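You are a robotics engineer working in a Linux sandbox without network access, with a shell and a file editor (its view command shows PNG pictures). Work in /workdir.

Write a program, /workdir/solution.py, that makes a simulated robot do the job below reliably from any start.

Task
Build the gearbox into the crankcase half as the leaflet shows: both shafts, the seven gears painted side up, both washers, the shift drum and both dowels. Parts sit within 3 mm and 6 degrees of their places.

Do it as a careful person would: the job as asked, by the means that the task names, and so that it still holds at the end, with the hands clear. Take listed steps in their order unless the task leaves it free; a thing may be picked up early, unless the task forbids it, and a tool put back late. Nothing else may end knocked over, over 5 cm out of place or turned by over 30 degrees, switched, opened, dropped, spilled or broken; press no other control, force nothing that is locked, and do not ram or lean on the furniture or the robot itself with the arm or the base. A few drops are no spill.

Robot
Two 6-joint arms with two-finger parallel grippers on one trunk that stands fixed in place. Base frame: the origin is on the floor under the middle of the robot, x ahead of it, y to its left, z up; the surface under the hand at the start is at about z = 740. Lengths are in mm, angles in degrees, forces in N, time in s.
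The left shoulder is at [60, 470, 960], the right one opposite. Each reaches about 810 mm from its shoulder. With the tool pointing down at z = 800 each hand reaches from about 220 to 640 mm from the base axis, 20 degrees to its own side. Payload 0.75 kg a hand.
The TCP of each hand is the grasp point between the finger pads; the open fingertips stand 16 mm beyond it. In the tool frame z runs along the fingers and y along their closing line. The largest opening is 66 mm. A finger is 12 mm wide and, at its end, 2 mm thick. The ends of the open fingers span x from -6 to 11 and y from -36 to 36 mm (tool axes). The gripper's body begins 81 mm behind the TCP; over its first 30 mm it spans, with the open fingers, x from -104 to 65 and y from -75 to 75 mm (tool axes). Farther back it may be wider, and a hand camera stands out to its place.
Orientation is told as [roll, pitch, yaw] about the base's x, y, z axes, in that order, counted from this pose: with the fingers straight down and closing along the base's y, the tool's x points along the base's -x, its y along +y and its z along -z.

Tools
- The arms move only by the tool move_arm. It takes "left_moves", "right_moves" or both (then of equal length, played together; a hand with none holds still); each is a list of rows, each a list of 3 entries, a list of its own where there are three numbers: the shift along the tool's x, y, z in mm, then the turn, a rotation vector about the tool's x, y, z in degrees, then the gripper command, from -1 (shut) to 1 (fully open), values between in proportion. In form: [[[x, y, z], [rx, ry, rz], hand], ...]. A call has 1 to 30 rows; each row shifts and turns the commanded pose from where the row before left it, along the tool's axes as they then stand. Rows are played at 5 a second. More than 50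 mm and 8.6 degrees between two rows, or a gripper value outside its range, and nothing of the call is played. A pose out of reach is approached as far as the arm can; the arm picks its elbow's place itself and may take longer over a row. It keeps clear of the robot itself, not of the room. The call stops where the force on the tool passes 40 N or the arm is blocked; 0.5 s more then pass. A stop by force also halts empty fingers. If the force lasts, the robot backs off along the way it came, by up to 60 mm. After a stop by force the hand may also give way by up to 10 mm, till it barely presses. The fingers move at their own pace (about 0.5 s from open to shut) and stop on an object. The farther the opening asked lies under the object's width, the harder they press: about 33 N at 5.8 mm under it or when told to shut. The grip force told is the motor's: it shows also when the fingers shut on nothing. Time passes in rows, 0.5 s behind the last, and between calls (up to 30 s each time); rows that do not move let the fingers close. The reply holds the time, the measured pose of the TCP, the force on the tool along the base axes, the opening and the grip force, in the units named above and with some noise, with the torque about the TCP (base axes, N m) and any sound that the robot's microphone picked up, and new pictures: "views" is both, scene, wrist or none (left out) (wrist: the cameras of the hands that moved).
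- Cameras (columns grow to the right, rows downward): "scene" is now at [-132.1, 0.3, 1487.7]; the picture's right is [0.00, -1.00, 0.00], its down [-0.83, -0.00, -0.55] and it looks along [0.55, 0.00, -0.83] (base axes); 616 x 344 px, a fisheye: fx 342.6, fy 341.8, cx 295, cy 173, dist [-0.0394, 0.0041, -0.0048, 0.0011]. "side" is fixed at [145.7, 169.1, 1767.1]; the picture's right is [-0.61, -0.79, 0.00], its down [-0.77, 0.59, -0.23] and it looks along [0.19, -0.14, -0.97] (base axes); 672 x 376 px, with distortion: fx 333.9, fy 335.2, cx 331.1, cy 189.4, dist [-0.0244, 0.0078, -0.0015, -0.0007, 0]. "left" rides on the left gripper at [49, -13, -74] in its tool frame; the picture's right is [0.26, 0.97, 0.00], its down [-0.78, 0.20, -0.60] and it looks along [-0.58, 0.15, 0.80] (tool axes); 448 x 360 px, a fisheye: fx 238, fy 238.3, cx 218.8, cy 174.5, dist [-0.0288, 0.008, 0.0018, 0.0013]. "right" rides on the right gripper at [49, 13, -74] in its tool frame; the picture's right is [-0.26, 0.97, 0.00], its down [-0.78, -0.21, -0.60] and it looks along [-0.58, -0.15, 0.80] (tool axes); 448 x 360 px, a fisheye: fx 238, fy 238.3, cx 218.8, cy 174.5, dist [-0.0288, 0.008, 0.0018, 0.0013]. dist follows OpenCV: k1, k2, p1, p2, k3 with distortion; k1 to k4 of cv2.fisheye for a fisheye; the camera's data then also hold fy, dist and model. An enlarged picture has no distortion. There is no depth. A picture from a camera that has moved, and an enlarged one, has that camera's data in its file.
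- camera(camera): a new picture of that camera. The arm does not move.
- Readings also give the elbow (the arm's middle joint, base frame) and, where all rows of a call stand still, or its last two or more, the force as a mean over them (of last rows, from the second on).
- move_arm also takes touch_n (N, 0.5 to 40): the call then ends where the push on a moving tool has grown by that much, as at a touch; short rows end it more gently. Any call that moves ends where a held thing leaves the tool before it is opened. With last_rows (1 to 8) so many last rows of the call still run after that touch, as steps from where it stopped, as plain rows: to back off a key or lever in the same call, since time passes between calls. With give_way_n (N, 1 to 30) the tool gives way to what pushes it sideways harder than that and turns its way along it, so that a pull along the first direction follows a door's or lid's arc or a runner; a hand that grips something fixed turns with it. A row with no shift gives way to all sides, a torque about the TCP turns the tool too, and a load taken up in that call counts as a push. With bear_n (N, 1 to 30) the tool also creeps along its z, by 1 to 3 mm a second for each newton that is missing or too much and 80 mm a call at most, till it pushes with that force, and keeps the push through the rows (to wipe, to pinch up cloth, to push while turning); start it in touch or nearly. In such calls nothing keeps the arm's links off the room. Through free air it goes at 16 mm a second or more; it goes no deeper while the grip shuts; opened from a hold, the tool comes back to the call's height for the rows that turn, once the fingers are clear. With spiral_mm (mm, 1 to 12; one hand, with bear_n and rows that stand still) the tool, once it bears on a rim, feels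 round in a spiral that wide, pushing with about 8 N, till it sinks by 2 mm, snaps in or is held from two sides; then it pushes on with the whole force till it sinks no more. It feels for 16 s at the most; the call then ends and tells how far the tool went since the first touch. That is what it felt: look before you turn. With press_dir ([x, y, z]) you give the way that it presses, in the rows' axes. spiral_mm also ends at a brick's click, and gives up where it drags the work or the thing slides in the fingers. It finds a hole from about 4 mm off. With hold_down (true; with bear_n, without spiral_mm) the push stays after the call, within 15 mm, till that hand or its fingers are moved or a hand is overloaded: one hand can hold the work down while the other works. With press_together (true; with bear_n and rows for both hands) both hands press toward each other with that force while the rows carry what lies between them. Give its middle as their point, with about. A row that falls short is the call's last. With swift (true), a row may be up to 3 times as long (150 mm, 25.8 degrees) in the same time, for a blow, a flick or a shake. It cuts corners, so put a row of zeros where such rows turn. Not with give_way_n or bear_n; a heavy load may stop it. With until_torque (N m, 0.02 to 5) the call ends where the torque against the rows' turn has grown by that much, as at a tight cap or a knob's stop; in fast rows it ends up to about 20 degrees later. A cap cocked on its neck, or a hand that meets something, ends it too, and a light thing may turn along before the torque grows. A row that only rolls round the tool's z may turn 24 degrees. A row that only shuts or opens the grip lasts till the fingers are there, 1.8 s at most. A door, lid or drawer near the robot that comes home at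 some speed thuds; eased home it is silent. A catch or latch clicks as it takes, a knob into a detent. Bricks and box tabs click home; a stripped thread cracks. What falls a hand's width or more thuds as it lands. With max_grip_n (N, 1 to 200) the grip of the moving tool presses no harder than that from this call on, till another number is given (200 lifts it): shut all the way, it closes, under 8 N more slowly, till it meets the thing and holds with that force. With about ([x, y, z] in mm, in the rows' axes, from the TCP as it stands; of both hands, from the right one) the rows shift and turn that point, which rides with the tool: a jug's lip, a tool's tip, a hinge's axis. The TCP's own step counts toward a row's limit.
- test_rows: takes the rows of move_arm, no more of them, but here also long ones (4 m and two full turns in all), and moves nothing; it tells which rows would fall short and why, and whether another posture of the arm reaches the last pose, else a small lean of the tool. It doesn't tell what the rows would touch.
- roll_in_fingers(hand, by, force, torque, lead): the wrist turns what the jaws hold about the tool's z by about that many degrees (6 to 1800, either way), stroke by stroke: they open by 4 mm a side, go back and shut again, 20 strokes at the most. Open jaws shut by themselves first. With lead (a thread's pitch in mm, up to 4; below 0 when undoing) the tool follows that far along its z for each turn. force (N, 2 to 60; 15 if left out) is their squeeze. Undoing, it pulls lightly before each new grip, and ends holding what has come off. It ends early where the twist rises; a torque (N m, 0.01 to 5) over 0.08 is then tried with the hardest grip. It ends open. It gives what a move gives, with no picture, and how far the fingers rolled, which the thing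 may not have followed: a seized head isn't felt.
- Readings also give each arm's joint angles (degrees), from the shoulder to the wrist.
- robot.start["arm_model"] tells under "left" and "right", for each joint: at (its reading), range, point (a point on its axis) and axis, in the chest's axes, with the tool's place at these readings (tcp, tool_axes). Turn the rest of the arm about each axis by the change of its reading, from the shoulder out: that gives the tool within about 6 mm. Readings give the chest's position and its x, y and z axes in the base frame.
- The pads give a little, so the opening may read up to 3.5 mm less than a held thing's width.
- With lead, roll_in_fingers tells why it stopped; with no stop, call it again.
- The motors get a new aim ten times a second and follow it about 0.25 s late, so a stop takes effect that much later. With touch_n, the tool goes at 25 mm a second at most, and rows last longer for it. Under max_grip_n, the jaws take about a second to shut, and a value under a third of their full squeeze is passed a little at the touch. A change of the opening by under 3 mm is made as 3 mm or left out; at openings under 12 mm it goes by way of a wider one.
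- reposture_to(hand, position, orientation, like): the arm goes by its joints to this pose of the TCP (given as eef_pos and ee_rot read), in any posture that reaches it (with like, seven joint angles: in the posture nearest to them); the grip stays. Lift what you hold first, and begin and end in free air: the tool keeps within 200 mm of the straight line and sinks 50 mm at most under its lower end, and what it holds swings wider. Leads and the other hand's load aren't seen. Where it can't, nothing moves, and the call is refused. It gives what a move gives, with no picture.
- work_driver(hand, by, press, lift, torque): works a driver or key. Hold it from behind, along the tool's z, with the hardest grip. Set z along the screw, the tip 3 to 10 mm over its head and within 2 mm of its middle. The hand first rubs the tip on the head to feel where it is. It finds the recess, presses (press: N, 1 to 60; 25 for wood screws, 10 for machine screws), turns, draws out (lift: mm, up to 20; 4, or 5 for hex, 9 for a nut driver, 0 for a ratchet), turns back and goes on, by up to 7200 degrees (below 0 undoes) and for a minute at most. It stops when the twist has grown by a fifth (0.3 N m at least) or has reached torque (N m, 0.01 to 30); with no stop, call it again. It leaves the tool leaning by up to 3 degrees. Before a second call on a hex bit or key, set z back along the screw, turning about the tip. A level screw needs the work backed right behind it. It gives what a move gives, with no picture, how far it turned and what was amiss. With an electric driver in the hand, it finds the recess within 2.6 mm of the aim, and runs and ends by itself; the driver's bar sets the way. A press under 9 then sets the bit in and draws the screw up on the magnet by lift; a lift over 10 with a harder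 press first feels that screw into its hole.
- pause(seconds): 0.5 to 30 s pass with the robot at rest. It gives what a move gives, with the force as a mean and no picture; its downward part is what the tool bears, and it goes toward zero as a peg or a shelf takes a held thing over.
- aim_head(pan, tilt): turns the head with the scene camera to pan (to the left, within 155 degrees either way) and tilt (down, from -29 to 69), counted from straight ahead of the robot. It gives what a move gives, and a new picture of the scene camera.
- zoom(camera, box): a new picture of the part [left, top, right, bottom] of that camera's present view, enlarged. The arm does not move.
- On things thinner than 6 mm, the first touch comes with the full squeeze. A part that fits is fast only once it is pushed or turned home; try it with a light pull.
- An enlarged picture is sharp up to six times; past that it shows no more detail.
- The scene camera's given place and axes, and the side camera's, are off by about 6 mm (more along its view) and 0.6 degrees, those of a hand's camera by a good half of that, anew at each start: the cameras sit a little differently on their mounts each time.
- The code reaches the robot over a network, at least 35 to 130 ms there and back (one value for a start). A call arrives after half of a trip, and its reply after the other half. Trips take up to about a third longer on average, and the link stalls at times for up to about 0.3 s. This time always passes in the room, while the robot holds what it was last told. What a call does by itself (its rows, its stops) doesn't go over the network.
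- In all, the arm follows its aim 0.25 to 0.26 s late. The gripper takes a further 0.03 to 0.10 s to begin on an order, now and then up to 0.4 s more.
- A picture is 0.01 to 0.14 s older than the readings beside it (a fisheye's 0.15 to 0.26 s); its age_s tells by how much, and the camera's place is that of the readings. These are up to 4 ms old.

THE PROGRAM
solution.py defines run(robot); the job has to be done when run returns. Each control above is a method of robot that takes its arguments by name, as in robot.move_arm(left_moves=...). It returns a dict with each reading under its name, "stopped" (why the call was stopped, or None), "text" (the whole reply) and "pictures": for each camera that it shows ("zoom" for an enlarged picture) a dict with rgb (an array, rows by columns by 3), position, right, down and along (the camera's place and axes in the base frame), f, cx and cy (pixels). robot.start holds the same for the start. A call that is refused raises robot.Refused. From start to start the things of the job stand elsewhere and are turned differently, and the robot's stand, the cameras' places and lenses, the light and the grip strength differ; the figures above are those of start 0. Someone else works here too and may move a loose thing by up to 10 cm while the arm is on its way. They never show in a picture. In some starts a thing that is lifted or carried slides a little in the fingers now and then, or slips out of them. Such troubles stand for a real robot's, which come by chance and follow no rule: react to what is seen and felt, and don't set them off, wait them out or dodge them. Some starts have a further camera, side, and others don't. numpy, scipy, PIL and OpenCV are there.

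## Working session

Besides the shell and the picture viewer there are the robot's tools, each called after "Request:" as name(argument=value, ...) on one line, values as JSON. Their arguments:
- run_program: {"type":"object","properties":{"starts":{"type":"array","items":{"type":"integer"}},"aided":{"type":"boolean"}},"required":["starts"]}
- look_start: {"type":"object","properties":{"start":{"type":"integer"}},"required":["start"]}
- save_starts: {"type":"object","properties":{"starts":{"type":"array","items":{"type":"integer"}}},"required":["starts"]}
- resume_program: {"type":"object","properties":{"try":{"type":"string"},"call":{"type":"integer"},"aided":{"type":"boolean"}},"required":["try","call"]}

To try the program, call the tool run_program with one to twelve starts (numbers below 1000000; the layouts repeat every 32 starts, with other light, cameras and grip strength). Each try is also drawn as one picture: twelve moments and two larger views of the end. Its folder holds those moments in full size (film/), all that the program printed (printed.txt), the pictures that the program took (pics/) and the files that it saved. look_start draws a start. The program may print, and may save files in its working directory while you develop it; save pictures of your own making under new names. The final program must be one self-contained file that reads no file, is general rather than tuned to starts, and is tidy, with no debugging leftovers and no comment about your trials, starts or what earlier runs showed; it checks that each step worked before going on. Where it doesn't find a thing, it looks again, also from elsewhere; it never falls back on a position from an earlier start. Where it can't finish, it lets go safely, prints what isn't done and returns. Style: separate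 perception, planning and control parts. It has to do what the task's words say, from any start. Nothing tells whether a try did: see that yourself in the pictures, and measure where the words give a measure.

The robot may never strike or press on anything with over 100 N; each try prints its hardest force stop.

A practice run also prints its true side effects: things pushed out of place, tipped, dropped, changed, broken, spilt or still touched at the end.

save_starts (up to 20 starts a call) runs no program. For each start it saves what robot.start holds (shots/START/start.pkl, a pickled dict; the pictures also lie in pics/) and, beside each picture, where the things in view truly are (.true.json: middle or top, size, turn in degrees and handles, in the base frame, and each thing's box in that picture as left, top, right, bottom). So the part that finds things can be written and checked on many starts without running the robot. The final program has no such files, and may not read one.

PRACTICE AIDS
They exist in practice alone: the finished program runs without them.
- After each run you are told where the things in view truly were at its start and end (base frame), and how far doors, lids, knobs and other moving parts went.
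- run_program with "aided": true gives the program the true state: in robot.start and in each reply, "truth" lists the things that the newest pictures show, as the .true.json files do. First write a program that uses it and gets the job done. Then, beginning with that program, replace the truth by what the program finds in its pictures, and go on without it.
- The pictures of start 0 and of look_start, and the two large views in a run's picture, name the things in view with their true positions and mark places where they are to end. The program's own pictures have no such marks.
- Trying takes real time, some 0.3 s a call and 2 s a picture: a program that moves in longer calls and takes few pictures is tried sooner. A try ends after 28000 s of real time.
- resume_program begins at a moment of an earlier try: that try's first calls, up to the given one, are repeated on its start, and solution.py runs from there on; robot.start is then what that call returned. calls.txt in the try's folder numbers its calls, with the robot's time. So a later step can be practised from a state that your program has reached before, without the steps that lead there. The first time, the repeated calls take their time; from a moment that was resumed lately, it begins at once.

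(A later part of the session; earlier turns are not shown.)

```bash
cd /workdir && cat src/40_planning.py
```

```text
# ======================================================================================
# Planning
# ======================================================================================

HOVER = 40.0
TRAVEL_Z = 845.0  # above any loose part
CARRY_Z = 815.0  # above the small ones and the crankcase
STEEPEST = 2.0
PARKED = np.array([-15.0, -28.0, 120.0, 0.0, 88.0, 0.0])
TILTS = (0, 7, -7, 14, -14, 20, -20, 26, -26, 32, -32, 38, -36, 44, -42, 50, -48, 56, -56)
LYING_TILTS = (70, -70, 90, -90, 108, -108, 120, -120, 130, -130)
SPINS = Pose(np.zeros((72, 3)), np.array([about_z(angle) for angle in range(0, 360, 5)]))
CROWDING = {0: 7.0, 1.5: 3.0, 3: 1.0, 6: 0.25, 10: 0.08, 18: 0.0}  # cost of each clearance
AWKWARD = 1.5  # ways to take a part that cost this much more are tried only where the usual ones are poor


@dataclass
class Grasp:
    """A way to hold a part: its pose in the tool's frame, and how bad that is.

    The part is taken up with the closing line tipped by `roll`; it rights itself in the grip."""
    shape: Shape
    grip: Grip
    held: Pose
    cost: float = 0.0
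    roll: float = 0.0


@dataclass
class Stance:
    """A pose of the tool at a part, the opening to come or go with, and how bad they are."""
    model: ArmModel
    grasp: Grasp
    tool: Pose
    opening: float
    cost: float


@dataclass
class Carry:
    """A plan to take a part up and to leave it in a seat. onward is the cost of what is left to do then."""
    take: Stance
    leave: Stance
    seat: Seat
    onward: float = 0.0

    @property
    def cost(self):
        return self.take.grasp.cost + self.take.cost + self.leave.cost + self.onward


def cost_of(option):
    return option.cost if option else np.inf


def tip_depth(tilt):
    """How far the lowest corner of a fingertip lies under the pinch."""
    return (FINGERTIP - PINCH[2]) * math.cos(tilt * RAD) + 5.8 * abs(math.sin(tilt * RAD))


def grasps(shape):
    """The ways to hold a part. The tilt is that of the tool to the part's axis."""
    for tilt, grip in product(TILTS + LYING_TILTS * shape.slender, shape.grips):
        R = tool_turn(0, tilt).T
        if grip.ledge is None:
            held = Pose(PINCH - R[:, 2] * max(grip.height, tip_depth(tilt) + 1.2), R)
            cost = grip.cost
        else:
            held = Pose(PINCH - R[:, 2] * (grip.ledge + tip_depth(tilt)) + [np.clip(tilt / 5, -3, 3), 0, 0], R)
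            cost = grip.cost + (tilt / 20) ** 2
        if not shape.contains(held.local(HOUSING_POINTS), 6).any():
            yield Grasp(shape, grip, held, cost)
            for offset in (-3, 3) * (shape is DOWEL):
                yield Grasp(shape, grip, held.shifted([offset, 0, 0]), cost + AWKWARD)
            for roll in (-20, -10, 10, 20):
                if grip.ledge is None and not shape.length > 50 and grip.width * abs(roll) * RAD < 7.5 - grip.cost:
                    yield Grasp(shape, grip, held, cost + AWKWARD + (roll / 14) ** 2, roll)


def gripper_clearance(relief, tool, opening, width):
    points = gripper_points(opening, width)
    return relief.clearance(tool.apply(points), np.clip((FINGERTIP - 6 - points[:, 2]) / 40, 0, 1))


def strain(q):
    """A cost that grows towards the joints' limits."""
    cramped = np.maximum(0, 1 - np.minimum(q - JOINT_LOW, JOINT_HIGH - q) / 16)
    stretched = np.maximum(0, 52 - q[..., 2]) / 22
    return (cramped**2).sum(-1) * 1.2 + stretched**2 + (q[..., 3] / 90) ** 2 + (q[..., 5] / 300) ** 2


def tools_round(pose, held):
    """The tool's poses all round the axis of a part that has this pose and is held like this."""
    level = np.cross(UP, pose.axis)
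    level = pose.R.T @ (level if norm(level) > 0.05 else [0, 1, 0])
    closing = held.R[1]
    spin = (math.atan2(level[1], level[0]) - math.atan2(closing[1], closing[0])) / RAD
    return pose @ Pose(R=about_z(spin)) @ SPINS @ held.inverse()


def best_stance(model, relief, grasp, tools, rise, gaps, near):
    """The best of these poses of the tool for an arm. It must also reach `rise` higher.

    gaps are the openings to try, on each side. near is a pose that it should not turn far from."""
    postures = np.array([model.joints(tools.raised(height)) for height in (0, rise)])
    lean, roll = np.arccos(np.clip(-tools.axis[:, 2], -1, 1)) / RAD, np.abs(tools.R[:, 2, 1])
    costs = strain(postures).mean(0) + (lean / 34) ** 2 + 4 * roll
    if near:
        costs += np.minimum(1, Rotation.from_matrix(tools.R @ near.R.T).magnitude() / RAD / 30)
    usable = np.flatnonzero(within_limits(postures, 1.5).all(0) & (lean < 63) & (roll < 0.6))
    best = None
    for k, (rank, gap) in product(usable[np.argsort(costs[usable])], enumerate(gaps)):
        cost, opening = costs[k] + 0.4 * rank, min(OPEN, grasp.grip.width + 2 * gap)
        if cost < cost_of(best):
            cost += CROWDING.get(gripper_clearance(relief, tools[k], opening, grasp.grip.width), np.inf)
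            if cost < cost_of(best):
                best = Stance(model, grasp, tools[k], opening, cost)
    return best


def height_over_pinch(pose, grasp):
    """How far a part that has this pose and is held like this stands above the pinch."""
    return max(0, pose.apply(grasp.shape.hull)[:, 2].max() - pose.apply(grasp.held.local(PINCH))[2])


def pick_stance(model, relief, pose, grasp, near=None):
    """The best stance for taking a part up. The fingertips stay above what the part rests on."""
    rolled = Pose(PINCH, turn([grasp.roll, 0, 0])) @ Pose(-PINCH)
    tools = tools_round(pose, grasp.held) @ rolled
    if grasp.grip.ledge is None:
        tips = grid([-3.3, 8.3], np.array([-1, 1]) * (grasp.grip.width / 2 + 6), [FINGERTIP])
        lowest = tools.p[:, 2] + (tools.R[:, 2] @ tips.T).min(1)
        tools = tools.raised(np.clip(pose.apply(grasp.shape.hull)[:, 2].min() + 1 - lowest, 0, 4.5))
    gaps = [gap + abs(grasp.roll) / 10 for gap in grasp.grip.gaps]
    stance = best_stance(model, relief, grasp, tools, height_over_pinch(pose, grasp) + HOVER, gaps, near)
    if stance and grasp.shape is WASHER and pose.axis[2] > 0.99 and relief.height(pose.p, -10) > pose.p[2] - 2:
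        stance.cost += (angle_between(stance.tool.axis, -UP) / 5) ** 2
    return stance


def seat_stance(model, relief, seat, grasp, near=None):
    """The best stance for leaving a part in a seat.

    It may be let go of a little above its place, or on its way down a shaft. A washer may go on at a slant."""
    if seat.carrier:
        drops = {drop: drop / 20 for drop in (0, 4, 10, 20, 35, 50) if drop <= seat.depth - 10}
    else:
        drops = {0: 0, 2: 1, 4: 3} if seat.depth else {0: 0, 2: 1, 4: 3, 10: 15}
    slants = (0, 7, -7, 14, -14) if grasp.shape is WASHER else (0,)
    best = None
    for extra, drop, slant in sorted((drops[d] + (s / 12) ** 2, d, s) for d, s in product(drops, slants)):
        if extra < cost_of(best):
            tools = tools_round(seat.pose.raised(drop), Pose(grasp.held.p, about_y(slant) @ grasp.held.R))
            stance = best_stance(model, relief, grasp, tools, seat.depth - drop + 25, (3,), near)
            if cost_of(stance) + extra < cost_of(best):
                best = replace(stance, cost=stance.cost + extra)
    return best


def ranked(stances):
    return sorted(filter(None, stances), key=lambda stance: stance.cost + stance.grasp.cost)


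def cheapest(stances, complete, limit):
    """The cheapest carry, under a limit, that complete(stance) makes of one of these ranked stances."""
    best = None
    for stance in stances:
        if stance.cost + stance.grasp.cost < min(limit, cost_of(best)):
            carry = complete(stance)
            if carry.take and carry.leave and carry.cost < min(limit, cost_of(best)):
                best = carry
    return best


def lies(shape, pose):
    return shape.slender and abs(pose.axis[2]) < 0.7


def spare_seats(relief, shape, lying):
    """Free places where a part can be put down, lying or upright, the nearest to the case first."""
    seats = [hole for hole in RACK_HOLES.get(shape, []) if relief.height(hole.pose.p, 6) <= RACK_Z + 0.1]
    if shape.length > 50 and not lying:
        return seats
    places, free = grid(np.arange(-185, 200, 11), np.arange(-280, 270, 15), [MAT_Z]), []
    for R in leanings([90], 30) if lying else UPRIGHT:
        hull = (shape.hull[::5] - shape.middle) @ R.T
        under = places[:, None] + hull
        inside = (under[..., 0].min(1) > MAT[0] + 30) & (under[..., 1].max(1) < MAT[3] - 30)
        for place in places[inside & (relief.height(under, 18) <= MAT_Z).all(1)]:
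            free.append(Pose(place - R @ shape.middle - UP * hull[:, 2].min(), R))
    nearness = [-norm(pose.apply(shape.middle) - CASE_MIDDLE) for pose in free]
    ends = np.array([[*pose.apply(shape.middle), *pose.axis * 80] for pose in free])
    return seats + [Seat(free[k], free[k].p[2]) for k in distinct_best(nearness, ends, 28, 150)]


def plan_aside(takes, relief, seats, onward, limit=np.inf):
    """The cheapest carry from one of these ranked stances to one of these seats.

    onward(pose, limit) tells the cost of what is left to do with the part in that pose."""
    best = None
    for seat in seats if takes else []:
        limit, least = min(limit, cost_of(best) - 0.5), takes[0].cost + takes[0].grasp.cost
        rest = onward(seat.pose, limit - least)
        if least + rest < limit:
            best = cheapest(takes, lambda s: Carry(s, seat_stance(s.model, relief, seat, s.grasp), seat, rest),
                            limit) or best
    return best


def plan_carry(models, relief, shape, pose, seat):
    """The next carry on a part's way to its seat: straight there, or to where another grasp can take over."""
    def straight_there(start, limit):
        return cheapest(leaves, lambda s: Carry(pick_stance(s.model, relief, start, s.grasp), s, seat), limit)

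    def by_relay(start, limit):
        return 1.5 + cost_of(straight_there(start, min(limit - 1.5, leaves[0].cost + (12 if awkward else 4))))

    options, leaves, takes, best = list(product(models, grasps(shape))), [], [], None
    for awkward in (False, True):
        batch = [(model, grasp) for model, grasp in options if (grasp.cost >= AWKWARD) == awkward]
        leaves = ranked(leaves + [seat_stance(model, relief, seat, grasp) for model, grasp in batch
                                  if not grasp.grip.ledge])
        best = straight_there(pose, np.inf)
        if leaves and cost_of(best) > leaves[0].cost + 2.5:
            takes = ranked(takes + [pick_stance(model, relief, pose, grasp) for model, grasp in batch])[:30]
            best = plan_aside(takes, relief, spare_seats(relief, shape, lies(shape, pose)), by_relay, cost_of(best)) or best
        if leaves and cost_of(best) < leaves[0].cost + 4:
            break
    return best


def plan_clearing(models, relief, part, clear_of, limit):
    """A carry that takes this part well away from a place; None if there is none under the limit."""
    takes = ranked(pick_stance(model, relief, part.pose, grasp) for model, grasp in product(models, grasps(part.shape)))
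    seats = spare_seats(relief, part.shape, lies(part.shape, part.pose))
    away = [seat for seat in seats if norm((seat.pose.apply(part.shape.middle) - clear_of)[:2]) > 80]
    return plan_aside(takes[:30], relief, away, lambda *_: 0, limit)


def straight(model, start, end, step=20.0):
    """Postures along a straight line of the tool, without the first; None if one is out of reach."""
    change = start.change_to(end)
    count = int(max(norm(change[:3]) / step, norm(change[3:]) / 5)) + 1
    postures = [model.joints(start.towards(end, (k + 1) / count)) for k in range(count)]
    return postures if within_limits(np.array(postures)).all() else None


def lifted(model, tool, level):
    """The tool's pose at a height of at least `level`, drawn in as far as reach demands."""
    inward = unit((model.foot.p - tool.p) * [1, 1, 0])
    for retreat in range(0, 130, 10):
        pose = tool.raised(max(0, level - tool.p[2])).shifted(inward * retreat)
        if within_limits(model.joints(pose)):
            return pose
    return None


def route(model, relief, q_start, q_end, points, loaded):
    """Postures that take the tool up, across and down, clear of everything; None if there are none.

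    points are those of the gripper and of what it holds, in the tool's frame. A loaded hand
    stays as low as it can, so that nothing falls far."""
    def least_height(pose):
        placed = pose.apply(points)
        floor = np.maximum(relief.height(placed, 18) + 18, CARRY_Z if loaded else TRAVEL_Z)
        return pose.p[2] + (floor - placed[:, 2]).max()

    count = int(np.abs((q_end - q_start) * [1, 1, 1, 0.4, 0.4, 0.25]).max() / 1.5) + 2
    way = [model.tool(q) for q in np.linspace(q_start, q_end, count)]
    start, end = way[0], way[-1]
    places = np.array([pose.p[:2] for pose in way])
    ramps = norm(places[:, None] - places, axis=2) * STEEPEST
    heights = np.array([pose.p[2] for pose in way])
    if loaded:
        heights[1:-1] = 0
    across = way
    for _ in range(5):
        heights = (np.maximum(heights, [least_height(pose) for pose in across]) - ramps).max(1)
        across = [lifted(model, pose.raised(min(0, z - pose.p[2])), z) for pose, z in zip(way, heights)]
        if None in across:
            return None
        if all(pose.p[2] > least_height(pose) - 1 for pose in across):
            up, down = straight(model, start, across[0], 30), straight(model, end, across[-1], 30)
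            if up is None or down is None:
                return None
            postures = [q_start, *up, *(model.joints(pose) for pose in across), *down[::-1], q_end]
            return thinned(postures)[1:]
    return None


def thinned(postures):
    """These postures without those that lie on the way between the others anyhow."""
    offsets = (np.array(postures) - postures[0]) * [1, 1, 1, 0.4, 0.4, 0.15]
    shares = np.clip(offsets @ offsets[-1] / (offsets[-1] @ offsets[-1] + 1e-9), 0, 1)
    strays = norm(offsets - shares[:, None] * offsets[-1], axis=1)
    worst = int(strays.argmax())
    if strays[worst] < 0.25:
        return [postures[0], postures[-1]]
    return thinned(postures[:worst + 1])[:-1] + thinned(postures[worst:])


def viewpoints(model, relief, target, distance, seed):
    """Postures from which the hand's camera sees the target from about this far, with their slant."""
    rng, points = np.random.default_rng(seed), gripper_points(OPEN)[::7]
    for _ in range(500):
        gaze = unit(circle(360)[rng.integers(360)] * rng.uniform(0, 1) - UP)
        R = swing(-UP, gaze) @ about_z(rng.uniform(0, 360)) @ FINGERS_DOWN @ about_y(rng.uniform(5, 20))
        tool = Pose(target - gaze * distance * rng.uniform(0.8, 1.2) - R @ model.mount.p, R)
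        q = model.joints(tool)
        if within_limits(q, 8) and abs(q[3]) < 70:
            placed = tool.apply(points)
            if (placed[:, 2] - 40 > relief.height(placed, 18)).all():
                yield q, angle_between(gaze, -UP)


def survey_posture(model, relief, q_now):
    """The posture near at hand from which a picture of the crankcase tells most about the arm."""
    def gain(q):
        H = model.sensitivity(q) / model.SCATTER[:, None]
        return np.linalg.slogdet(np.eye(6) + H @ model.covariance @ H.T)[1] - np.abs(q - q_now).max() / 200

    postures = [q for q, _ in viewpoints(model, relief, CASE_MIDDLE, 260, len(model.sightings))]
    return max((q for q in postures if model.tool(q).p[2] > 925), key=gain)


def lookout(model, relief, target, distance, seed=0):
    """The best posture for a look down on the target, and its cost."""
    options = [((slant / 20) ** 2 + strain(q), q) for q, slant in viewpoints(model, relief, target, distance, seed)]
    return min(options, key=lambda option: option[0], default=(np.inf, None))
```

```bash
cd /workdir && cat src/50_control.py
```

```text
# ======================================================================================
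# Control
# ======================================================================================

class Trouble(Exception):
    """A step did not work out."""


class Halted(Trouble):
    """The robot ended a move before its last row."""


class Lost(Trouble):
    """The part is not where it should be."""


class Misheld(Trouble):
    """The part cannot be fitted as it sits in the fingers."""


class Hopeless(Trouble):
    """Another try would change nothing."""


class Arm:
    """One arm. It brings the true tool where it is wanted, though the joints are soft and stick.

    A joint rests at its command less a lead: its sag, its friction against the way it moves,
    and a bias, which is measured in free air."""
    SAG = np.array([0, 1.1, 0.57, 3.3, 2.5, 0])
    FRICTION = np.array([0.14, 0.42, 0.24, 0.12, 0.15, 0.16])
    FRICTION_BY_LOAD = np.array([0, 0.45, 0, 0, 0, 0])

    def __init__(self, robot, hand):
        self.robot, self.hand = robot, hand
        self.take(robot.start)
        self.command, self.bias, self.side = self.q, np.zeros(6), np.zeros(6)
        self.opening = OPEN
        self.held_width, self.payload = None, 0.0
        self.balance = np.ones(3)
        self.stated_mount = self.reading.inverse() @ stated_pose(robot.start["pictures"][hand])
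        self.model = ArmModel(hand, Pose(), self.stated_mount)

    def take(self, reply):
        R = Rotation.from_euler("xyz", reply[self.hand + "_ee_rot"], degrees=True).as_matrix()
        self.reading = Pose(reply[self.hand + "_eef_pos"], R @ FINGERS_DOWN)
        self.q = inverse(self.hand, self.reading)
        self.angles = list(reply[self.hand + "_joint angles"])
        self.width = reply[self.hand + "_width"]
        self.force = np.array(reply[self.hand + "_wrist_force"])

    @property
    def tool(self):
        return self.model.tool(self.q)

    def lead(self, q, side):
        tool, axes, pivots = forward(self.hand, q)
        load = np.zeros(6)
        for place, weight, borne_by in [(pivots[2], 1.0, 2), (pivots[4], 1.0, 4), (tool.along(-90), 1.2, 6)]:
            load[:borne_by] += weight / 1000 * (np.cross(UP, place - pivots) * axes).sum(1)[:borne_by]
        burden = self.payload * (np.cross(UP, tool.p - pivots) * axes).sum(1) * RAD / JOINT_STIFFNESS
        return self.bias - self.SAG * load - burden + side * (self.FRICTION + self.FRICTION_BY_LOAD * np.abs(load))

    def anchor(self):
        """Makes the present pose the commanded one, for where the robot has chosen its own."""
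        self.take(self.robot.pause(seconds=0.5))
        turn_angles = Rotation.from_matrix(self.reading.R @ FINGERS_DOWN).as_euler("xyz", degrees=True)
        self.command, self.side, self.bias = self.q, np.zeros(6), np.zeros(6)
        try:
            self.take(self.robot.reposture_to(hand=self.hand, position=self.reading.p.tolist(),
                                              orientation=turn_angles.tolist(), like=self.angles))
        except self.robot.Refused:
            pass

    def play_rows(self, steps, **options):
        grip = float(np.clip(2 * self.opening / OPEN - 1, -1, 1))
        rows = [[step.p.tolist(), turn_vector(step.R).tolist(), grip] for step in steps]
        reply = self.robot.move_arm(**{self.hand + "_moves": rows}, **options)
        self.take(reply)
        return reply

    def check_hold(self):
        if self.held_width is not None and self.width < min(self.held_width - 5, self.held_width / 2):
            self.held_width, self.payload = None, 0.0
            raise Lost("it left the fingers")

    def send(self, commands, **options):
        """Commands these postures, one row each."""
        for first in range(0, len(commands), 30):
            batch = commands[first:first + 30]
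            poses = [forward(self.hand, q)[0] for q in [self.command] + batch]
            reply = self.play_rows([a.inverse() @ b for a, b in zip(poses, poses[1:])], **options)
            self.command = batch[-1]
            if reply["stopped"] or "out of reach" in reply["text"]:
                self.anchor()
                self.check_hold()
                raise Halted(reply["stopped"] or "a pose was out of reach")
            self.check_hold()

    def rows_between(self, start, end, pace):
        """Postures from one to another that lie near enough together to be rows."""
        count = 1
        while True:
            postures = np.linspace(start, end, count + 1)
            poses = [forward(self.hand, q)[0] for q in postures]
            steps = np.array([a.change_to(b) for a, b in zip(poses, poses[1:])])
            excess = max(norm(steps[:, :3], axis=1).max() / pace, norm(steps[:, 3:], axis=1).max() / 8)
            if excess <= 1:
                return list(postures[1:])
            count = max(count + 1, int(count * excess))

    def follow(self, postures, pace=40.0, still=0, push=None):
        """Goes through these postures. Without a push on the commands it is taken to be in free air."""
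        commands, before = [self.command], self.q
        extra = np.zeros(6) if push is None else push
        if np.abs(postures[-1] - self.q).max() > 15:
            self.bias *= 0.3
        for q in postures:
            side = np.clip((q - before) / 0.04, -1, 1)
            if abs(side[1] - self.side[1]) > 0.7 and abs(side[1]) == 1:
                commands += self.rows_between(commands[-1], before + self.lead(before, side) + extra, 40)
            commands += self.rows_between(commands[-1], q + self.lead(q, side) + extra, pace)
            before, self.side = q, side
        self.send(commands[1:] + commands[-1:] * still)
        if push is None:
            self.bias += 0.55 * np.abs(self.side) * np.clip(before - self.q, -1, 1)

    def correction(self, aim, point, height_matters, leeway, trifle=0.0):
        """The joints' change that brings a point of the tool to where the aim has it.

        A turn within the leeway is left. The shoulder sticks most, so it is not raised by a
        trifle; the other joints make up for it."""
        tool = self.tool
        miss = np.concatenate([aim.apply(point) - tool.apply(point), turn_vector(aim.R @ tool.R.T)])
        miss[3:] *= np.clip(1 - leeway / (norm(miss[3:]) + 1e-6), 0, 1)
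        weights = np.array([10, 10, height_matters, 2.5, 2.5, 1.0])
        J = self.model.jacobian(self.q, tool.apply(point)) * weights[:, None]
        damping = np.full(6, 0.3)
        move = np.linalg.solve(J.T @ J + np.diag(damping), J.T @ (miss * weights))
        if -trifle < move[1] < trifle / 3:
            damping[1] = 1e6
            move = np.linalg.solve(J.T @ J + np.diag(damping), J.T @ (miss * weights))
        return move

    def miss(self, aim, point):
        return aim.apply(point) - self.tool.apply(point)

    def settle(self, aim, point, sideways, height, rounds=5):
        """Brings a point of the tool to where the aim has it, in free air."""
        for _ in range(rounds):
            miss = self.miss(aim, point)
            if norm(miss[:2]) < sideways and abs(miss[2]) < height and angle_between(aim.axis, self.tool.axis) < 1.0:
                break
            self.follow([self.q + self.correction(aim, point, 1.5 / height, 0.4, 0.4)], pace=25)

    def slide(self, aim, point, step, force, near=0.7, play=0.0):
        """Takes a point of the tool straight up or down till it is near the aim, a step at a time.

        A sideways miss within the play is left, so that a hole or a shaft can guide the part.
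        It gives up where it is stuck and pushes with this force. Returns the height that is left."""
        way, push, stuck = np.sign(self.miss(aim, point)[2]), 0.0, 0
        for _ in range(60):
            miss = self.miss(aim, point)
            left, pressure = way * miss[2], -way * (self.force[2] + self.payload)
            if left < near or (stuck > 1 and pressure > force) or pressure > force + 8 or stuck > 7:
                break
            rise = self.model.jacobian(self.q, self.tool.apply(point))[2]
            yielding = (rise**2 / JOINT_STIFFNESS).sum()
            stride = min(left, step, yielding * (4 if pressure > force - 2 else 16))
            excused = miss * [1, 1, 0] * min(1, play / (norm(miss[:2]) + 1e-6))
            goal = aim.raised(-way * (left - stride)).shifted(-excused)
            self.follow([self.q + self.correction(goal, point, 6, 1.2)], 8, push=way * push * rise / JOINT_STIFFNESS)
            lag = stride - (left - way * self.miss(aim, point)[2])
            stuck = stuck + 1 if lag > 0.6 * stride else 0
            push = max(-1.0, push + 0.6 * lag / yielding + 0.8 * (stuck > 1))
        return way * self.miss(aim, point)[2]

    def feel_in(self, width, force):
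        """Lets the robot bear down and feel round for a hole."""
        reply = self.play_rows([Pose()], bear_n=force, spiral_mm=width, press_dir=(-UP @ self.tool.R).tolist())
        trace("felt", self.tool.p, [line for line in reply["text"].split("\n") if not line.startswith(("left", "right", "chest", "head"))])
        self.anchor()
        trace("anchored", self.tool.p)
        self.check_hold()

    def ease(self):
        """Takes the push off."""
        self.follow([self.q], push=np.zeros(6))

    def go_straight(self, goal, pace=25.0):
        postures = straight(self.model, self.tool, goal, 12)
        if postures is None:
            raise Trouble("the way is out of reach")
        self.follow(postures, pace)

    def rise(self, height):
        self.go_straight(lifted(self.model, self.tool, self.tool.p[2] + height) or self.tool)

    def grip(self, opening, force=200):
        self.opening, self.held_width, self.payload = opening, None, 0.0
        self.send([self.command] * 2, max_grip_n=force)

    def picture(self, box=None):
        """A view from the hand's camera, placed by the arm's model."""
        if box is None:
            picture = self.robot.camera(camera=self.hand)["pictures"][self.hand]
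        else:
            picture = self.robot.zoom(camera=self.hand, box=box)["pictures"]["zoom"]
        self.reading = stated_pose(picture) @ self.stated_mount.inverse()
        self.q = inverse(self.hand, self.reading)
        return View(picture, self.model.camera(self.q), self.balance)
```

```bash
cd /workdir && cat src/30_perception.py
```

```text
# ======================================================================================
# Perception
# ======================================================================================

def sample(image, pixels):
    """The image's values at these (column, row) places, interpolated."""
    flat = pixels.reshape(-1, 2).astype(np.float32)
    padded = np.vstack([flat, np.zeros((1024 - len(flat) % 1024, 2), np.float32)]).reshape(-1, 1024, 2)
    values = cv2.remap(image, padded, None, cv2.INTER_LINEAR, borderMode=cv2.BORDER_CONSTANT)
    return values.reshape((-1,) + image.shape[2:])[:len(flat)].reshape(pixels.shape[:-1] + image.shape[2:])


def stated_pose(picture):
    """The camera's pose in the base frame, as the robot states it."""
    u, _, vt = np.linalg.svd(np.column_stack([picture["right"], picture["down"], picture["along"]]))
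    return Pose(picture["position"], u @ vt)


def edge_strength(slope, contrast):
    """How much of a change of colour goes the expected way."""
    signed = np.maximum(*((slope * contrast[..., k, :]).sum(-1) for k in (0, 1)))
    return np.where(contrast.any((-2, -1)), signed, norm(slope, axis=-1))


class View:
    """A picture, plain (fisheye) or enlarged (no distortion), and the pose it was taken from."""

    def __init__(self, picture, pose, balance=1.0, blockers=()):
        self.rgb = (picture["rgb"] * balance).astype(np.float32)
        self.hsv = cv2.cvtColor(cv2.GaussianBlur(self.rgb, (0, 0), 0.6), cv2.COLOR_RGB2HSV)
        self.rgb *= 170 / max(np.percentile(self.rgb[::4, ::4].mean(2), 97), 90)
        self.pose = pose
        self.blockers = list(blockers)
        self.focal = np.array([picture["f"], picture.get("fy", picture["f"])])
        self.centre = np.array([picture["cx"], picture["cy"]])
        self.fisheye = picture["dist"] if picture.get("model") == "fisheye" else None
        self.size = np.array(self.rgb.shape[1::-1])
        self.slopes, self.tints = {}, {}

    def stretch(self, angle):
        return np.polyval([*self.fisheye[::-1], 1], angle * angle)

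    def pixels(self, local):
        """Where points in the camera's own frame appear."""
        if self.fisheye is None:
            return local[..., :2] / np.maximum(local[..., 2:], 1e-3) * self.focal + self.centre
        off_axis = np.hypot(local[..., 0], local[..., 1]) + 1e-9
        angle = np.arctan2(off_axis, local[..., 2])
        return local[..., :2] * (angle * self.stretch(angle) / off_axis)[..., None] * self.focal + self.centre

    def project(self, points):
        return self.pixels(self.pose.local(points))

    def rays(self, pixels):
        flat = (np.asarray(pixels, float) - self.centre) / self.focal
        if self.fisheye is None:
            return unit(np.concatenate([flat, np.ones_like(flat[..., :1])], -1)) @ self.pose.R.T
        angle = bent = norm(flat, axis=-1, keepdims=True)
        for _ in range(8):
            angle = bent / self.stretch(angle)
        return np.concatenate([unit(flat) * np.sin(angle), np.cos(angle)], -1) @ self.pose.R.T

    def on_level(self, pixels, z):
        rays = self.rays(pixels)
        return self.pose.p + rays * ((z - self.pose.p[2]) / rays[..., 2])[..., None]

    def framed(self, points, border=4):
        local = self.pose.local(points)
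        pixels = self.pixels(local)
        inside = ((pixels > border) & (pixels < self.size - 1 - border)).all(-1)
        return inside & (local[..., 2] > 0.55 * norm(local, axis=-1))

    def sees(self, points):
        seen = self.framed(points)
        for blocker in self.blockers:
            seen[seen] = ~blocker.hides(points[seen], self.pose.p)
        return seen

    def scale(self, point):
        """Pixels a millimetre at this point."""
        return self.focal[0] / norm(point - self.pose.p)

    def normals(self, edges):
        """Where the edge points appear, and the direction across each edge in the picture."""
        pixels = self.project(edges.points)
        tangent = self.project(edges.points + edges.tangents * 0.1) - pixels
        across = self.project(edges.points + edges.across * 0.1) - pixels
        normal = unit(tangent[:, ::-1] * [-1, 1])
        return pixels, normal * np.where((normal * across).sum(1) < 0, -1, 1)[:, None]

    def edge_offsets(self, pixels, normal, contrast, reach):
        """How far along its normal each edge lies from where it is expected, and whether it shows."""
        steps = np.arange(-reach - 1.5, reach + 1.6, 0.5)
        line = pixels[:, None] + normal[:, None] * steps[:, None]
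        sideways = (normal[:, ::-1] * [-1, 1])[:, None]
        colours = sum(sample(self.rgb, line + sideways * k) for k in (-1, 0, 1)) / 3
        slope = gaussian_filter1d(colours, 1.3, axis=1, order=1) * 2 / math.sqrt(3)
        strength = edge_strength(slope, contrast[:, None])
        inner = strength[:, 1:-1]
        peaks = (inner > strength[:, :-2]) & (inner >= strength[:, 2:])
        merit = np.where(peaks, np.minimum(inner, 20) * np.exp(-0.7 * (steps[1:-1] / reach) ** 2), 0)
        best, rows = merit.argmax(1) + 1, np.arange(len(pixels))
        before, top, after = (strength[rows, best + k] for k in (-1, 0, 1))
        offsets = steps[best] + 0.25 * (before - after) / np.minimum(before - 2 * top + after, -1e-6)
        return offsets, (merit.max(1) > 0) & (top > 3.5) & (np.abs(offsets) <= reach)

    def tint(self, colours):
        """A picture that is 1 where one of these colours shows, else 0."""
        if colours not in self.tints:
            self.tints[colours] = np.any([colour.shows(self.hsv) for colour in colours], 0).astype(np.float32)
        return self.tints[colours]

    def agreement(self, pixels, normal, contrast, blur):
        """From 0 to 1, how well the picture shows edges with these normals at these places."""
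        if blur not in self.slopes:
            smooth = cv2.GaussianBlur(self.rgb, (0, 0), blur)
            slopes = [cv2.Sobel(smooth, cv2.CV_32F, dx, 1 - dx) for dx in (1, 0)]
            total = np.sqrt(sum(s * s for s in slopes).sum(2, keepdims=True)) + 45 / blur
            self.slopes[blur] = [s / total for s in slopes]
        slope = sum(sample(s, pixels) * normal[..., k:k + 1] for k, s in enumerate(self.slopes[blur]))
        return np.maximum(edge_strength(slope, unit(contrast)), 0) ** 2


@dataclass
class Fit:
    """A pose that was fitted to pictures, and how many of the expected edge points agree."""
    pose: Pose
    information: np.ndarray
    matched: int
    expected: int

    @property
    def share(self):
        return self.matched / (self.expected + 8)

    @property
    def evidence(self):
        return self.matched - 0.3 * (self.expected - self.matched)


def stiffness(*spreads):
    return np.diag(1 / np.square(np.array(spreads, float)))


def align(views, outline, guess, prior, reaches):
    """Moves a thing from the guessed pose till its edges meet those in the pictures.

    outline(view, pose) gives the thing's edges that the view can see. prior is the information
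    matrix of the guess, and reaches are the search widths of the rounds, in pixels."""
    pose, information, matched, expected = guess, np.zeros((6, 6)), 0, 0
    for reach in reaches:
        rows, misses, expected = [np.zeros((0, 6))], [np.zeros(0)], 0
        for view in views:
            edges = outline(view, pose)
            if len(edges) < 3:
                continue
            coarseness = np.clip(view.scale(pose.p if norm(pose.p - view.pose.p) > 1 else CASE_MIDDLE) / 2.5, 1, 2)
            pixels, normal = view.normals(edges)
            offsets, found = view.edge_offsets(pixels, normal, edges.contrast, reach * coarseness)
            gain = np.column_stack([((view.project(edges.points + step) - pixels) * normal).sum(1) / 0.05
                                    for step in np.eye(3) * 0.05])
            rows.append(np.hstack([gain, np.cross(edges.points - pose.p, gain) * RAD])[found] / coarseness)
            misses.append(offsets[found] / coarseness)
            expected += len(edges)
        rows, misses = np.vstack(rows), np.concatenate(misses)
        change, pull = np.zeros(6), prior @ pose.change_to(guess)
        for width in (0.8, 0.6, 0.4, 0.4, 0.4):
            weights = 2.5 / (1 + ((misses - rows @ change) / (reach * width)) ** 2) ** 2
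            information = rows.T @ (rows * weights[:, None])
            change = np.linalg.solve(information + prior, rows.T @ (weights * misses) + pull)
        pose = pose.nudged(change)
        matched = int((np.abs(misses - rows @ change) < 0.8).sum())
    return Fit(pose, information, matched, expected)


def distinct_best(scores, places, spacing, count):
    """Indices of the best scores whose places lie at least `spacing` apart."""
    chosen, scores = [], np.array(scores, float)
    while len(chosen) < count and np.isfinite(scores.max(initial=-np.inf)):
        chosen.append(scores.argmax())
        scores[norm(places - places[chosen[-1]], axis=1) < spacing] = -np.inf
    return chosen


def locate_camera(views, prior, reaches=(5, 3, 2, 2)):
    """The true pose of the camera that took these views, from the crankcase's edges in them."""
    camera = views[0].pose
    edges = Edges.join([CASE_EDGES])
    seen = {id(view): edges[view.sees(edges.points)].placed(Pose(-camera.p)) for view in views}
    fit = align(views, lambda view, pose: seen[id(view)].placed(pose), Pose(camera.p), prior, reaches)
    fit.pose = Pose(camera.p) @ fit.pose.inverse() @ camera
    return fit


def box_round(view, points, least):
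    """A square of the picture, within its frame, that holds these points."""
    pixels = view.project(points)
    low, high = pixels.min(0), pixels.max(0)
    half = min(max((high - low).max() / 2 + 6, least), view.size.min() / 2 - 1)
    middle = np.clip((low + high) / 2, half, view.size - 1 - half)
    return [int(v) for v in (*(middle - half), *(middle + half))]


def white_balance(view):
    """The gains of red, green and blue that give the crankcase's floor its usual grey."""
    floor = grid([-45, -30, 30, 45], [-60, -40, -20, 0], [CASE_FLOOR_Z])
    floor = floor[view.sees(floor)]
    if len(floor) < 4:
        return np.ones(3)
    colours = sample(cv2.blur(view.rgb, (3, 3)), view.project(floor)) + 1
    return np.array([1.05, 1, 0.95]) / np.median(colours / colours[:, 1:2], 0)


def search_camera(view, prior):
    """Like locate_camera, for a camera that may be turned by several degrees."""
    camera = view.pose
    edges = CASE_EDGES[view.sees(CASE_EDGES.points)][::2]
    if len(edges) < 20:
        return Fit(camera, np.zeros((6, 6)), 0, 0)
    turns = grid(np.arange(-8, 8.1, 0.8), np.arange(-8, 8.1, 0.8), np.arange(-8, 8.1, 2))
    matrices = Rotation.from_rotvec(turns, degrees=True).as_matrix()
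    pixels = view.pixels(camera.local(edges.points) @ matrices)
    scores = view.agreement(pixels, view.normals(edges)[1], edges.contrast, 1.5).sum(1)
    fits = []
    for k in distinct_best(scores, turns[:, :2], 1.5, 4):
        view.pose = Pose(camera.p, camera.R @ matrices[k])
        for reaches in ((8, 6, 4), (4, 3, 2, 2)):
            fit = locate_camera([view], prior, reaches)
            view.pose = fit.pose
        fits.append(fit)
    view.pose = camera
    return max(fits, key=lambda fit: fit.matched)


def find_case(view):
    """The bench frame in the base frame, from a view whose pose is given in the base frame."""
    step, camera = 2.5, view.pose
    xs, ys = np.arange(150, 900, step), np.arange(-600, 600, step)
    pixels = view.project(grid(xs, ys, [RIM_Z])).reshape(len(xs), len(ys), 2)
    plan = cv2.GaussianBlur(sample(view.rgb.mean(2), pixels), (0, 0), 1.2)
    slopes = np.stack([cv2.Sobel(plan, cv2.CV_32F, k, 1 - k) for k in (0, 1)])
    slopes /= norm(slopes, axis=0) + 40
    rim = CASE_EDGES[CASE_EDGES.points[:, 2] > RIM_Z - 1]
    scores, places = [], []
    for yaw in range(0, 360, 4):
        edges = rim.placed(Pose(R=about_z(yaw)))
        kernels = np.zeros((2, 121, 121), np.float32)
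        i, j = np.round(edges.points[:, :2] / step).astype(int).T + 60
        kernels[:, i, j] = (edges.across[:, :2] * np.sign(edges.contrast[:, 0, :1])).T
        score = sum(cv2.filter2D(s, -1, k, borderType=cv2.BORDER_CONSTANT) for s, k in zip(slopes, kernels))
        i, j = np.unravel_index(score.argmax(), score.shape)
        scores.append(score[i, j])
        places.append((xs[i], ys[j], yaw))
    fits = []
    for k in distinct_best(scores, np.array(places), 6, 6):
        guess = Pose((*places[k][:2], 0), about_z(places[k][2]))
        fits.append(align([view], lambda v, pose: CASE_EDGES.placed(pose), guess,
                          stiffness(30, 30, 0.01, 0.001, 0.001, 5), (4, 3, 2, 1.5, 1.5)))
    return max(fits, key=lambda fit: fit.matched)


class ArmModel:
    """Where an arm's tool and camera truly are for given joint readings.

    It learns 17 numbers from pictures of the crankcase: the joints' offsets, the place and lean
    of the arm's foot, and the camera's seat on the gripper."""
    PRIOR = stiffness(*[2.5] * 6, 15, 15, 4, 0.3, 0.3, 4, 4, 4, 0.4, 0.4, 0.4)
    SCATTER = np.array([0.35, 0.35, 0.35, 0.08, 0.08, 0.08])

    def __init__(self, hand, base, mount):
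        self.hand, self.stated_mount = hand, mount
        self.stated_foot = base @ Pose(shoulder(hand))
        self.sightings = []
        self.fingers = Pose()
        self.covariance = np.linalg.inv(self.PRIOR)
        self.adopt(np.zeros(17))

    def adopt(self, numbers):
        self.numbers, self.offsets = numbers, numbers[:6]
        self.foot = self.stated_foot.nudged(np.append(numbers[6:11], 0))
        self.base = self.foot @ Pose(-shoulder(self.hand))
        self.mount = self.stated_mount.nudged(numbers[11:])

    def gripper(self, q):
        return self.base @ forward(self.hand, q + self.offsets)[0]

    def tool(self, q):
        return self.gripper(q) @ self.fingers

    def camera(self, q):
        return self.gripper(q) @ self.mount

    def joints(self, tool):
        return inverse(self.hand, self.base.inverse() @ tool @ self.fingers.inverse()) - self.offsets

    def jacobian(self, q, point):
        """How a point that rides with the tool moves and turns for a degree of each joint."""
        _, axes, pivots = forward(self.hand, q + self.offsets)
        axes = axes @ self.base.R.T
        return np.hstack([np.cross(axes, point - self.base.apply(pivots)) * RAD, axes]).T

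    def sensitivity(self, q):
        tool = self.gripper(q)
        eye = tool.apply(self.mount.p)
        level = np.eye(3)[:2]
        lean = np.hstack([np.cross(level, eye - self.foot.p) * RAD, level]).T
        return np.hstack([self.jacobian(q, eye), np.eye(6)[:, :3], lean, np.kron(np.eye(2), tool.R)])

    def doubt(self, q):
        """Covariance of the camera's predicted pose."""
        H = self.sensitivity(q)
        return H @ self.covariance @ H.T + np.diag(self.SCATTER**2) * 4

    def learn(self, q, fit):
        """Takes in a sighting. Those from postures near the newest one count most."""
        self.sightings.append((q, fit))
        weights = []
        for q_then, seen in self.sightings:
            scatter = np.diag((self.SCATTER * min(1, 0.2 + np.abs(q_then - q).max() / 12)) ** 2)
            weights.append(np.linalg.solve(np.eye(6) + seen.information @ scatter, seen.information))
        for _ in range(3 if len(self.sightings) < 12 else 1):
            normal, pull = self.PRIOR.copy(), -self.PRIOR @ self.numbers
            for (q_then, seen), weight in zip(self.sightings, weights):
                H, miss = self.sensitivity(q_then), self.camera(q_then).change_to(seen.pose)
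                if len(self.sightings) >= 12 and q_then is not q:
                    weight = weight / (1 + miss @ weight @ miss / 60)
                normal += H.T @ weight @ H
                pull += H.T @ weight @ miss
            self.covariance = np.linalg.inv(normal)
            self.adopt(self.numbers + self.covariance @ pull)
```

```bash
cd /workdir && cat dev/slips.py; ls runs 2>/dev/null | head -50; ls; for r in 016 017 020; do python3 dev/slips.py $r; done
```

```text
import sys; sys.path.insert(0,'/workdir/dev')
from off import *
for d in sorted(sum((glob.glob('/workdir/runs/'+p+'*') for p in sys.argv[1:]),[])):
    if not os.path.exists(d+'/log.pkl'): continue
    log,notes=pickle.load(open(d+'/log.pkl','rb')); hold={}; n=0; out=[]
    for i,(name,k,r) in enumerate(log):
        if 'left_width' not in r: continue
        for h in ('left','right'):
            w=r[h+'_width']; rows=k.get(h+'_moves')
            if rows:
                if rows[-1][2]<-0.99 and h not in hold and w>2: hold[h]=(w,r['time_s'],r[h+'_eef_pos'],i); n+=1; continue
                if rows[-1][2]>-0.99 and h in hold: del hold[h]
            if h in hold and (abs(w-hold[h][0])>0.45 or 'left the tool' in (r.get('stopped') or '')):
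                out.append(f"   hold#{n} call {i} {h} w0 {hold[h][0]} w {w} grip {r[h+'_grip_force']} dt {r['time_s']-hold[h][1]:.1f} moved {np.array(r[h+'_eef_pos'])-hold[h][2]} {(r.get('stopped') or '')[:18]} {'THUD' if 'thud' in r['text'] else ''}")
                hold[h]=(w,)+hold[h][1:]
                if w<2: del hold[h]
    print(d[-11:],n,'holds'); print('\n'.join(out))
003_start0
004_start0
005_start0
005_start32
006_start0
007_start0
008_start0
009_start0
010_start0
011_start0
012_start0
012_start1
012_start32
013_start0
013_start18
013_start28
013_start6
014_start0
014_start20
014_start24
014_start30
014_start4
014_start8
015_start10
015_start11
015_start12
015_start13
015_start14
015_start16
015_start17
015_start2
015_start25
015_start26
015_start3
015_start4
016_start0
016_start18
016_start2
016_start22
016_start24
016_start7
017_start33
017_start38
017_start40
017_start49
017_start51
020_start37
020_start42
020_start44
020_start53
__pycache__
dev
pics
runs
shots
solution.py
src
src_old1
src_old2
src_old3
start0
view
/016_start0 17 holds
   hold#4 call 158 left w0 48.2 w 0.0 grip 25.8 dt 2.5 moved [  0.1   1.1 137.8] stopped in row 7 ( 
   hold#5 call 175 left w0 48.2 w 0.0 grip 22.5 dt 2.4 moved [ -0.3   0.6 109.7] stopped in row 6 ( 
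   hold#7 call 220 left w0 41.5 w 0.0 grip 26.1 dt 2.2 moved [ -1.5   1.2 110.4] stopped in row 6 ( 
016_start18 14 holds
   hold#12 call 437 right w0 40.0 w 0.0 grip 18.5 dt 2.5 moved [ -1.6  -0.5 123.4] stopped in row 6 ( 
/016_start2 13 holds

016_start22 17 holds

016_start24 6 holds
   hold#6 call 248 left w0 34.5 w 0.0 grip 19.5 dt 3.1 moved [ 10.2 -18.7 168.5] stopped in row 10  THUD
/016_start7 14 holds

017_start33 13 holds
   hold#13 call 492 right w0 26.1 w 25.3 grip 33.5 dt 15.9 moved [168.7 266.  154.4]  
   hold#13 call 493 right w0 25.3 w 0.0 grip 18.6 dt 17.3 moved [168.5 265.7 154.3] stopped in row 1 ( 
017_start38 12 holds
   hold#1 call 65 right w0 16.2 w 17.1 grip 1.3 dt 4.4 moved [ 0.7  0.2 14.4]  
   hold#1 call 66 right w0 17.1 w 16.1 grip 33.5 dt 5.5 moved [ 3.1 -1.6 20.5]  
   hold#6 call 284 left w0 34.3 w 0.0 grip 24.2 dt 9.9 moved [ 105.9 -228.6  165.6] stopped in row 8 ( THUD
   hold#10 call 399 left w0 39.5 w 0.0 grip 25.8 dt 3.0 moved [-0.6 -0.8 69.8] stopped in row 7 ( 
017_start40 18 holds

017_start49 16 holds

017_start51 14 holds

020_start37 15 holds
   hold#6 call 270 left w0 35.5 w 35.0 grip 20.7 dt 23.2 moved [-128.4 -102.9   98.1]  
020_start42 8 holds
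   hold#8 call 289 right w0 34.6 w 0.0 grip 17.6 dt 5.8 moved [116.1 -35.6 158.1] stopped in row 24  
020_start44 13 holds

020_start53 19 holds

020_start61 11 holds

020_start63 16 holds
```

```bash
cd /workdir && ls runs/020_start61 runs/020_start42 runs/020_start42/film; cat runs/020_start61/printed.txt; grep -v "move\|look" runs/020_start61/trace.txt | tail -40; cat dev/t.sh dev/pics.py dev/off.py
```

```text
runs/020_start42:
calls.txt
film
film.png
log.pkl
pics
printed.txt
solution.py
trace.txt

runs/020_start42/film:
00_0s.png
01_43s.png
02_76s.png
03_95s.png
04_122s.png
05_155s.png
06_193s.png
07_238s.png
08_306s.png
09_358s.png
10_445s.png
11_537s.png

runs/020_start61:
calls.txt
film
film.png
log.pkl
pics
printed.txt
solution.py
trace.txt
main shaft: it sits badly in the fingers
countershaft's washer: stopped in row 4 (right hand): the held thing left the tool; the commanded pose is now the measured one
countershaft's washer: it is nowhere to be seen
Not fitted: countershaft's washer, main shaft's washer, shift drum, left dowel, right dowel
calls 536 real 794 cpu 135
 417 plan purple gear left 0.2 0.3 lean 14 14 8 0.0 
 424 at part 0.4 [ 0.61 -1.05 -0.37] [-5.6  7.9  3.3]
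 425 gripped 39.6 [ 0.21 -0.34 -0.57] [-3.8  5.4  2.9]
 429 held purple gear 68 128 shift [-1.23 -0.02 -0.01] turn [ 0.16 -2.18 -0.04] w 39.6
 429 replanned 0.4 [-0.51  1.2   0.32  2.51  0.74  0.  ]
 434 over mouth [-0.48 -0.76 -3.49]
 438 entered 1.0 [ -1.07   2.   -49.29] [ 13.3 -14.6  -0.8]
 443 down 0.5 [-1.05  0.89 -0.55] [ 3.  -3.5  4.4]
 448 seated purple gear 59 65 0.62 [ 0.3   0.26 -0.24] [-0.  0.  1.]
 448 plan countershaft's washer right 0.0 2.7 lean 0 14 1 0.0 
 461 at part 0.4 [ 0.65  0.87 -0.41] [4.  4.8 3.6]
 462 gripped 26.3 [ 1.27 -0.37 -0.22] [4.3 5.4 1.9]
 465 held countershaft's washer 48 84 shift [-0.15 -0.12  0.74] turn [-0.14 -1.1   0.  ] w 25.9
 465 replanned 2.8 [-0.67 -0.08  0.82 -0.93  0.59 -0.  ]
 471 over mouth [-0.56 -0.21 -0.32]
 473 entered 0.1 [ -1.05  -0.52 -17.14] [4.3 4.8 3.3]
 475 down 0.2 [-1.   -0.07 -0.2 ] [5.1 5.9 6.8]
 477 STOPPED stopped in row 4 (right hand): the held thing left the tool; the commanded pose is now the measured one
 481 TROUBLE countershaft's washer stopped in row 4 (right hand): the held thing left the tool; the commanded pose is now the measured one
 481 comb [-43.  -60.  782.9] 488 225 0.15303802483582604 right
 484     sighting 0.31 [ -67.78 -106.02  807.67] [-0.57 -0.06  0.82]
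 484     sighting 0.31 [ -63.17 -109.93  806.42] [ 0.05 -0.52  0.85]
 484 comb [ 27.45  12.27 788.09] 216 132 0.8162521316210876 right
 487 comb [ 38.41 -46.96 779.61] 116 92 0.3213787392677959 right
 490     sighting 0.3 [ -64.05 -106.83  808.24] [-0.49  0.3   0.82]
 490 comb [ 29.11 -39.86 780.  ] 87 71 0.29745405979860423 right
 493     sighting 0.34 [ -66.69 -106.49  805.05] [-0.37 -0.03  0.93]
 493     sighting 0.33 [ -66.61 -106.41  805.28] [-0.36 -0.04  0.93]
 493     sighting 0.31 [ -61.99 -111.43  804.84] [-0.   -0.39  0.92]
 500 comb [103.53 -40.   754.52] 288 98 0.8606443410938288 left
 505 comb [ 75.67 102.22 760.44] 192 45 0.15601133466629216 left
 509 comb [ -71.72 -316.41  752.  ] 148 39 0.0011826476293868662 right
 515 comb [ 209.58 -349.35  755.35] 109 31 0.4717863160694864 right
 518 comb [  63.43 -118.93  759.46] 75 28 0.23449753876146848 right
 522 comb [ 88.33 -61.33 754.53] 54 15 0.4840159042887593 right
 525 comb [-133.   -320.    754.72] 2519 225 0.0010844078847844214 right
 528     sighting 0.33 [ -14.55 -377.78  760.17] [0.23 0.47 0.85]
 528 comb [-133.    160.    753.18] 2116 225 0.8767201772344747 right
 531 comb [  77.   -210.    761.34] 1669 225 0.09682951815897285 right
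 534 TROUBLE countershaft's washer it is nowhere to be seen
#!/bin/bash
# t.sh run start [lo hi]
awk -v lo=${3:-0} -v hi=${4:-99999} '$1+0>=lo && $1+0<=hi' /workdir/runs/$1_start$2/trace.txt | grep -v "  move" | grep -v " look " | cut -c1-${W:-190}
import sys; sys.path.insert(0,'/workdir/dev')
from off import *
ims=[];L=[]
for a in sys.argv[1:]:
    run,*calls=a.split(':'); log,_=load(run)
    for c in calls:
        im=picture(log,int(c))['rgb']; k=560/max(im.shape[:2]); ims.append(cv2.resize(im,None,fx=k,fy=k,interpolation=cv2.INTER_AREA)); L.append(run[-7:]+':'+c)
montage(ims,3,'pics.png',L)
"""offline helpers"""
import glob,pickle,os,re,sys,json
import numpy as np, cv2
np.set_printoptions(linewidth=200,suppress=True,precision=2)
def source(pat='src/*.py'): return ''.join(open(f).read() for f in sorted(glob.glob('/workdir/'+pat)))
class Pic(dict):
    def __missing__(s,k):
        if k=='rgb': return cv2.imread(s['file'])[:,:,::-1].copy()
        raise KeyError(k)
def load(run):
    d=glob.glob(f'/workdir/runs/{run}*')[0] if not os.path.isdir(run) else run
    log,notes=pickle.load(open(d+'/log.pkl','rb'))
    files={}
    for f in sorted(glob.glob(d+'/pics/*.png'),key=lambda f:int(os.path.basename(f).split('_')[0])):
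        files.setdefault(os.path.basename(f)[:-4].split('_')[1],[]).append(f)
    for n,k,r in log:
        for name in list(r.get('pictures',{})):
            r['pictures'][name]=Pic(r['pictures'][name],file=files[name].pop(0) if files.get(name) else None)
    return log,notes
def picture(log,i): return list(log[i][2]['pictures'].values())[0]
def montage(ims,cols,out,labels=None):
    H=max(i.shape[0] for i in ims);W=max(i.shape[1] for i in ims); rows=(len(ims)+cols-1)//cols
    M=np.zeros((rows*H,cols*W,3),np.uint8)
    for k,i in enumerate(ims):
        i=np.ascontiguousarray(i)
        if labels is not None: cv2.putText(i,str(labels[k]),(3,14),0,0.5,(255,255,0),1)
        M[k//cols*H:k//cols*H+i.shape[0],k%cols*W:k%cols*W+i.shape[1]]=i
    cv2.imwrite('/workdir/view/'+out,M[:,:,::-1])
```

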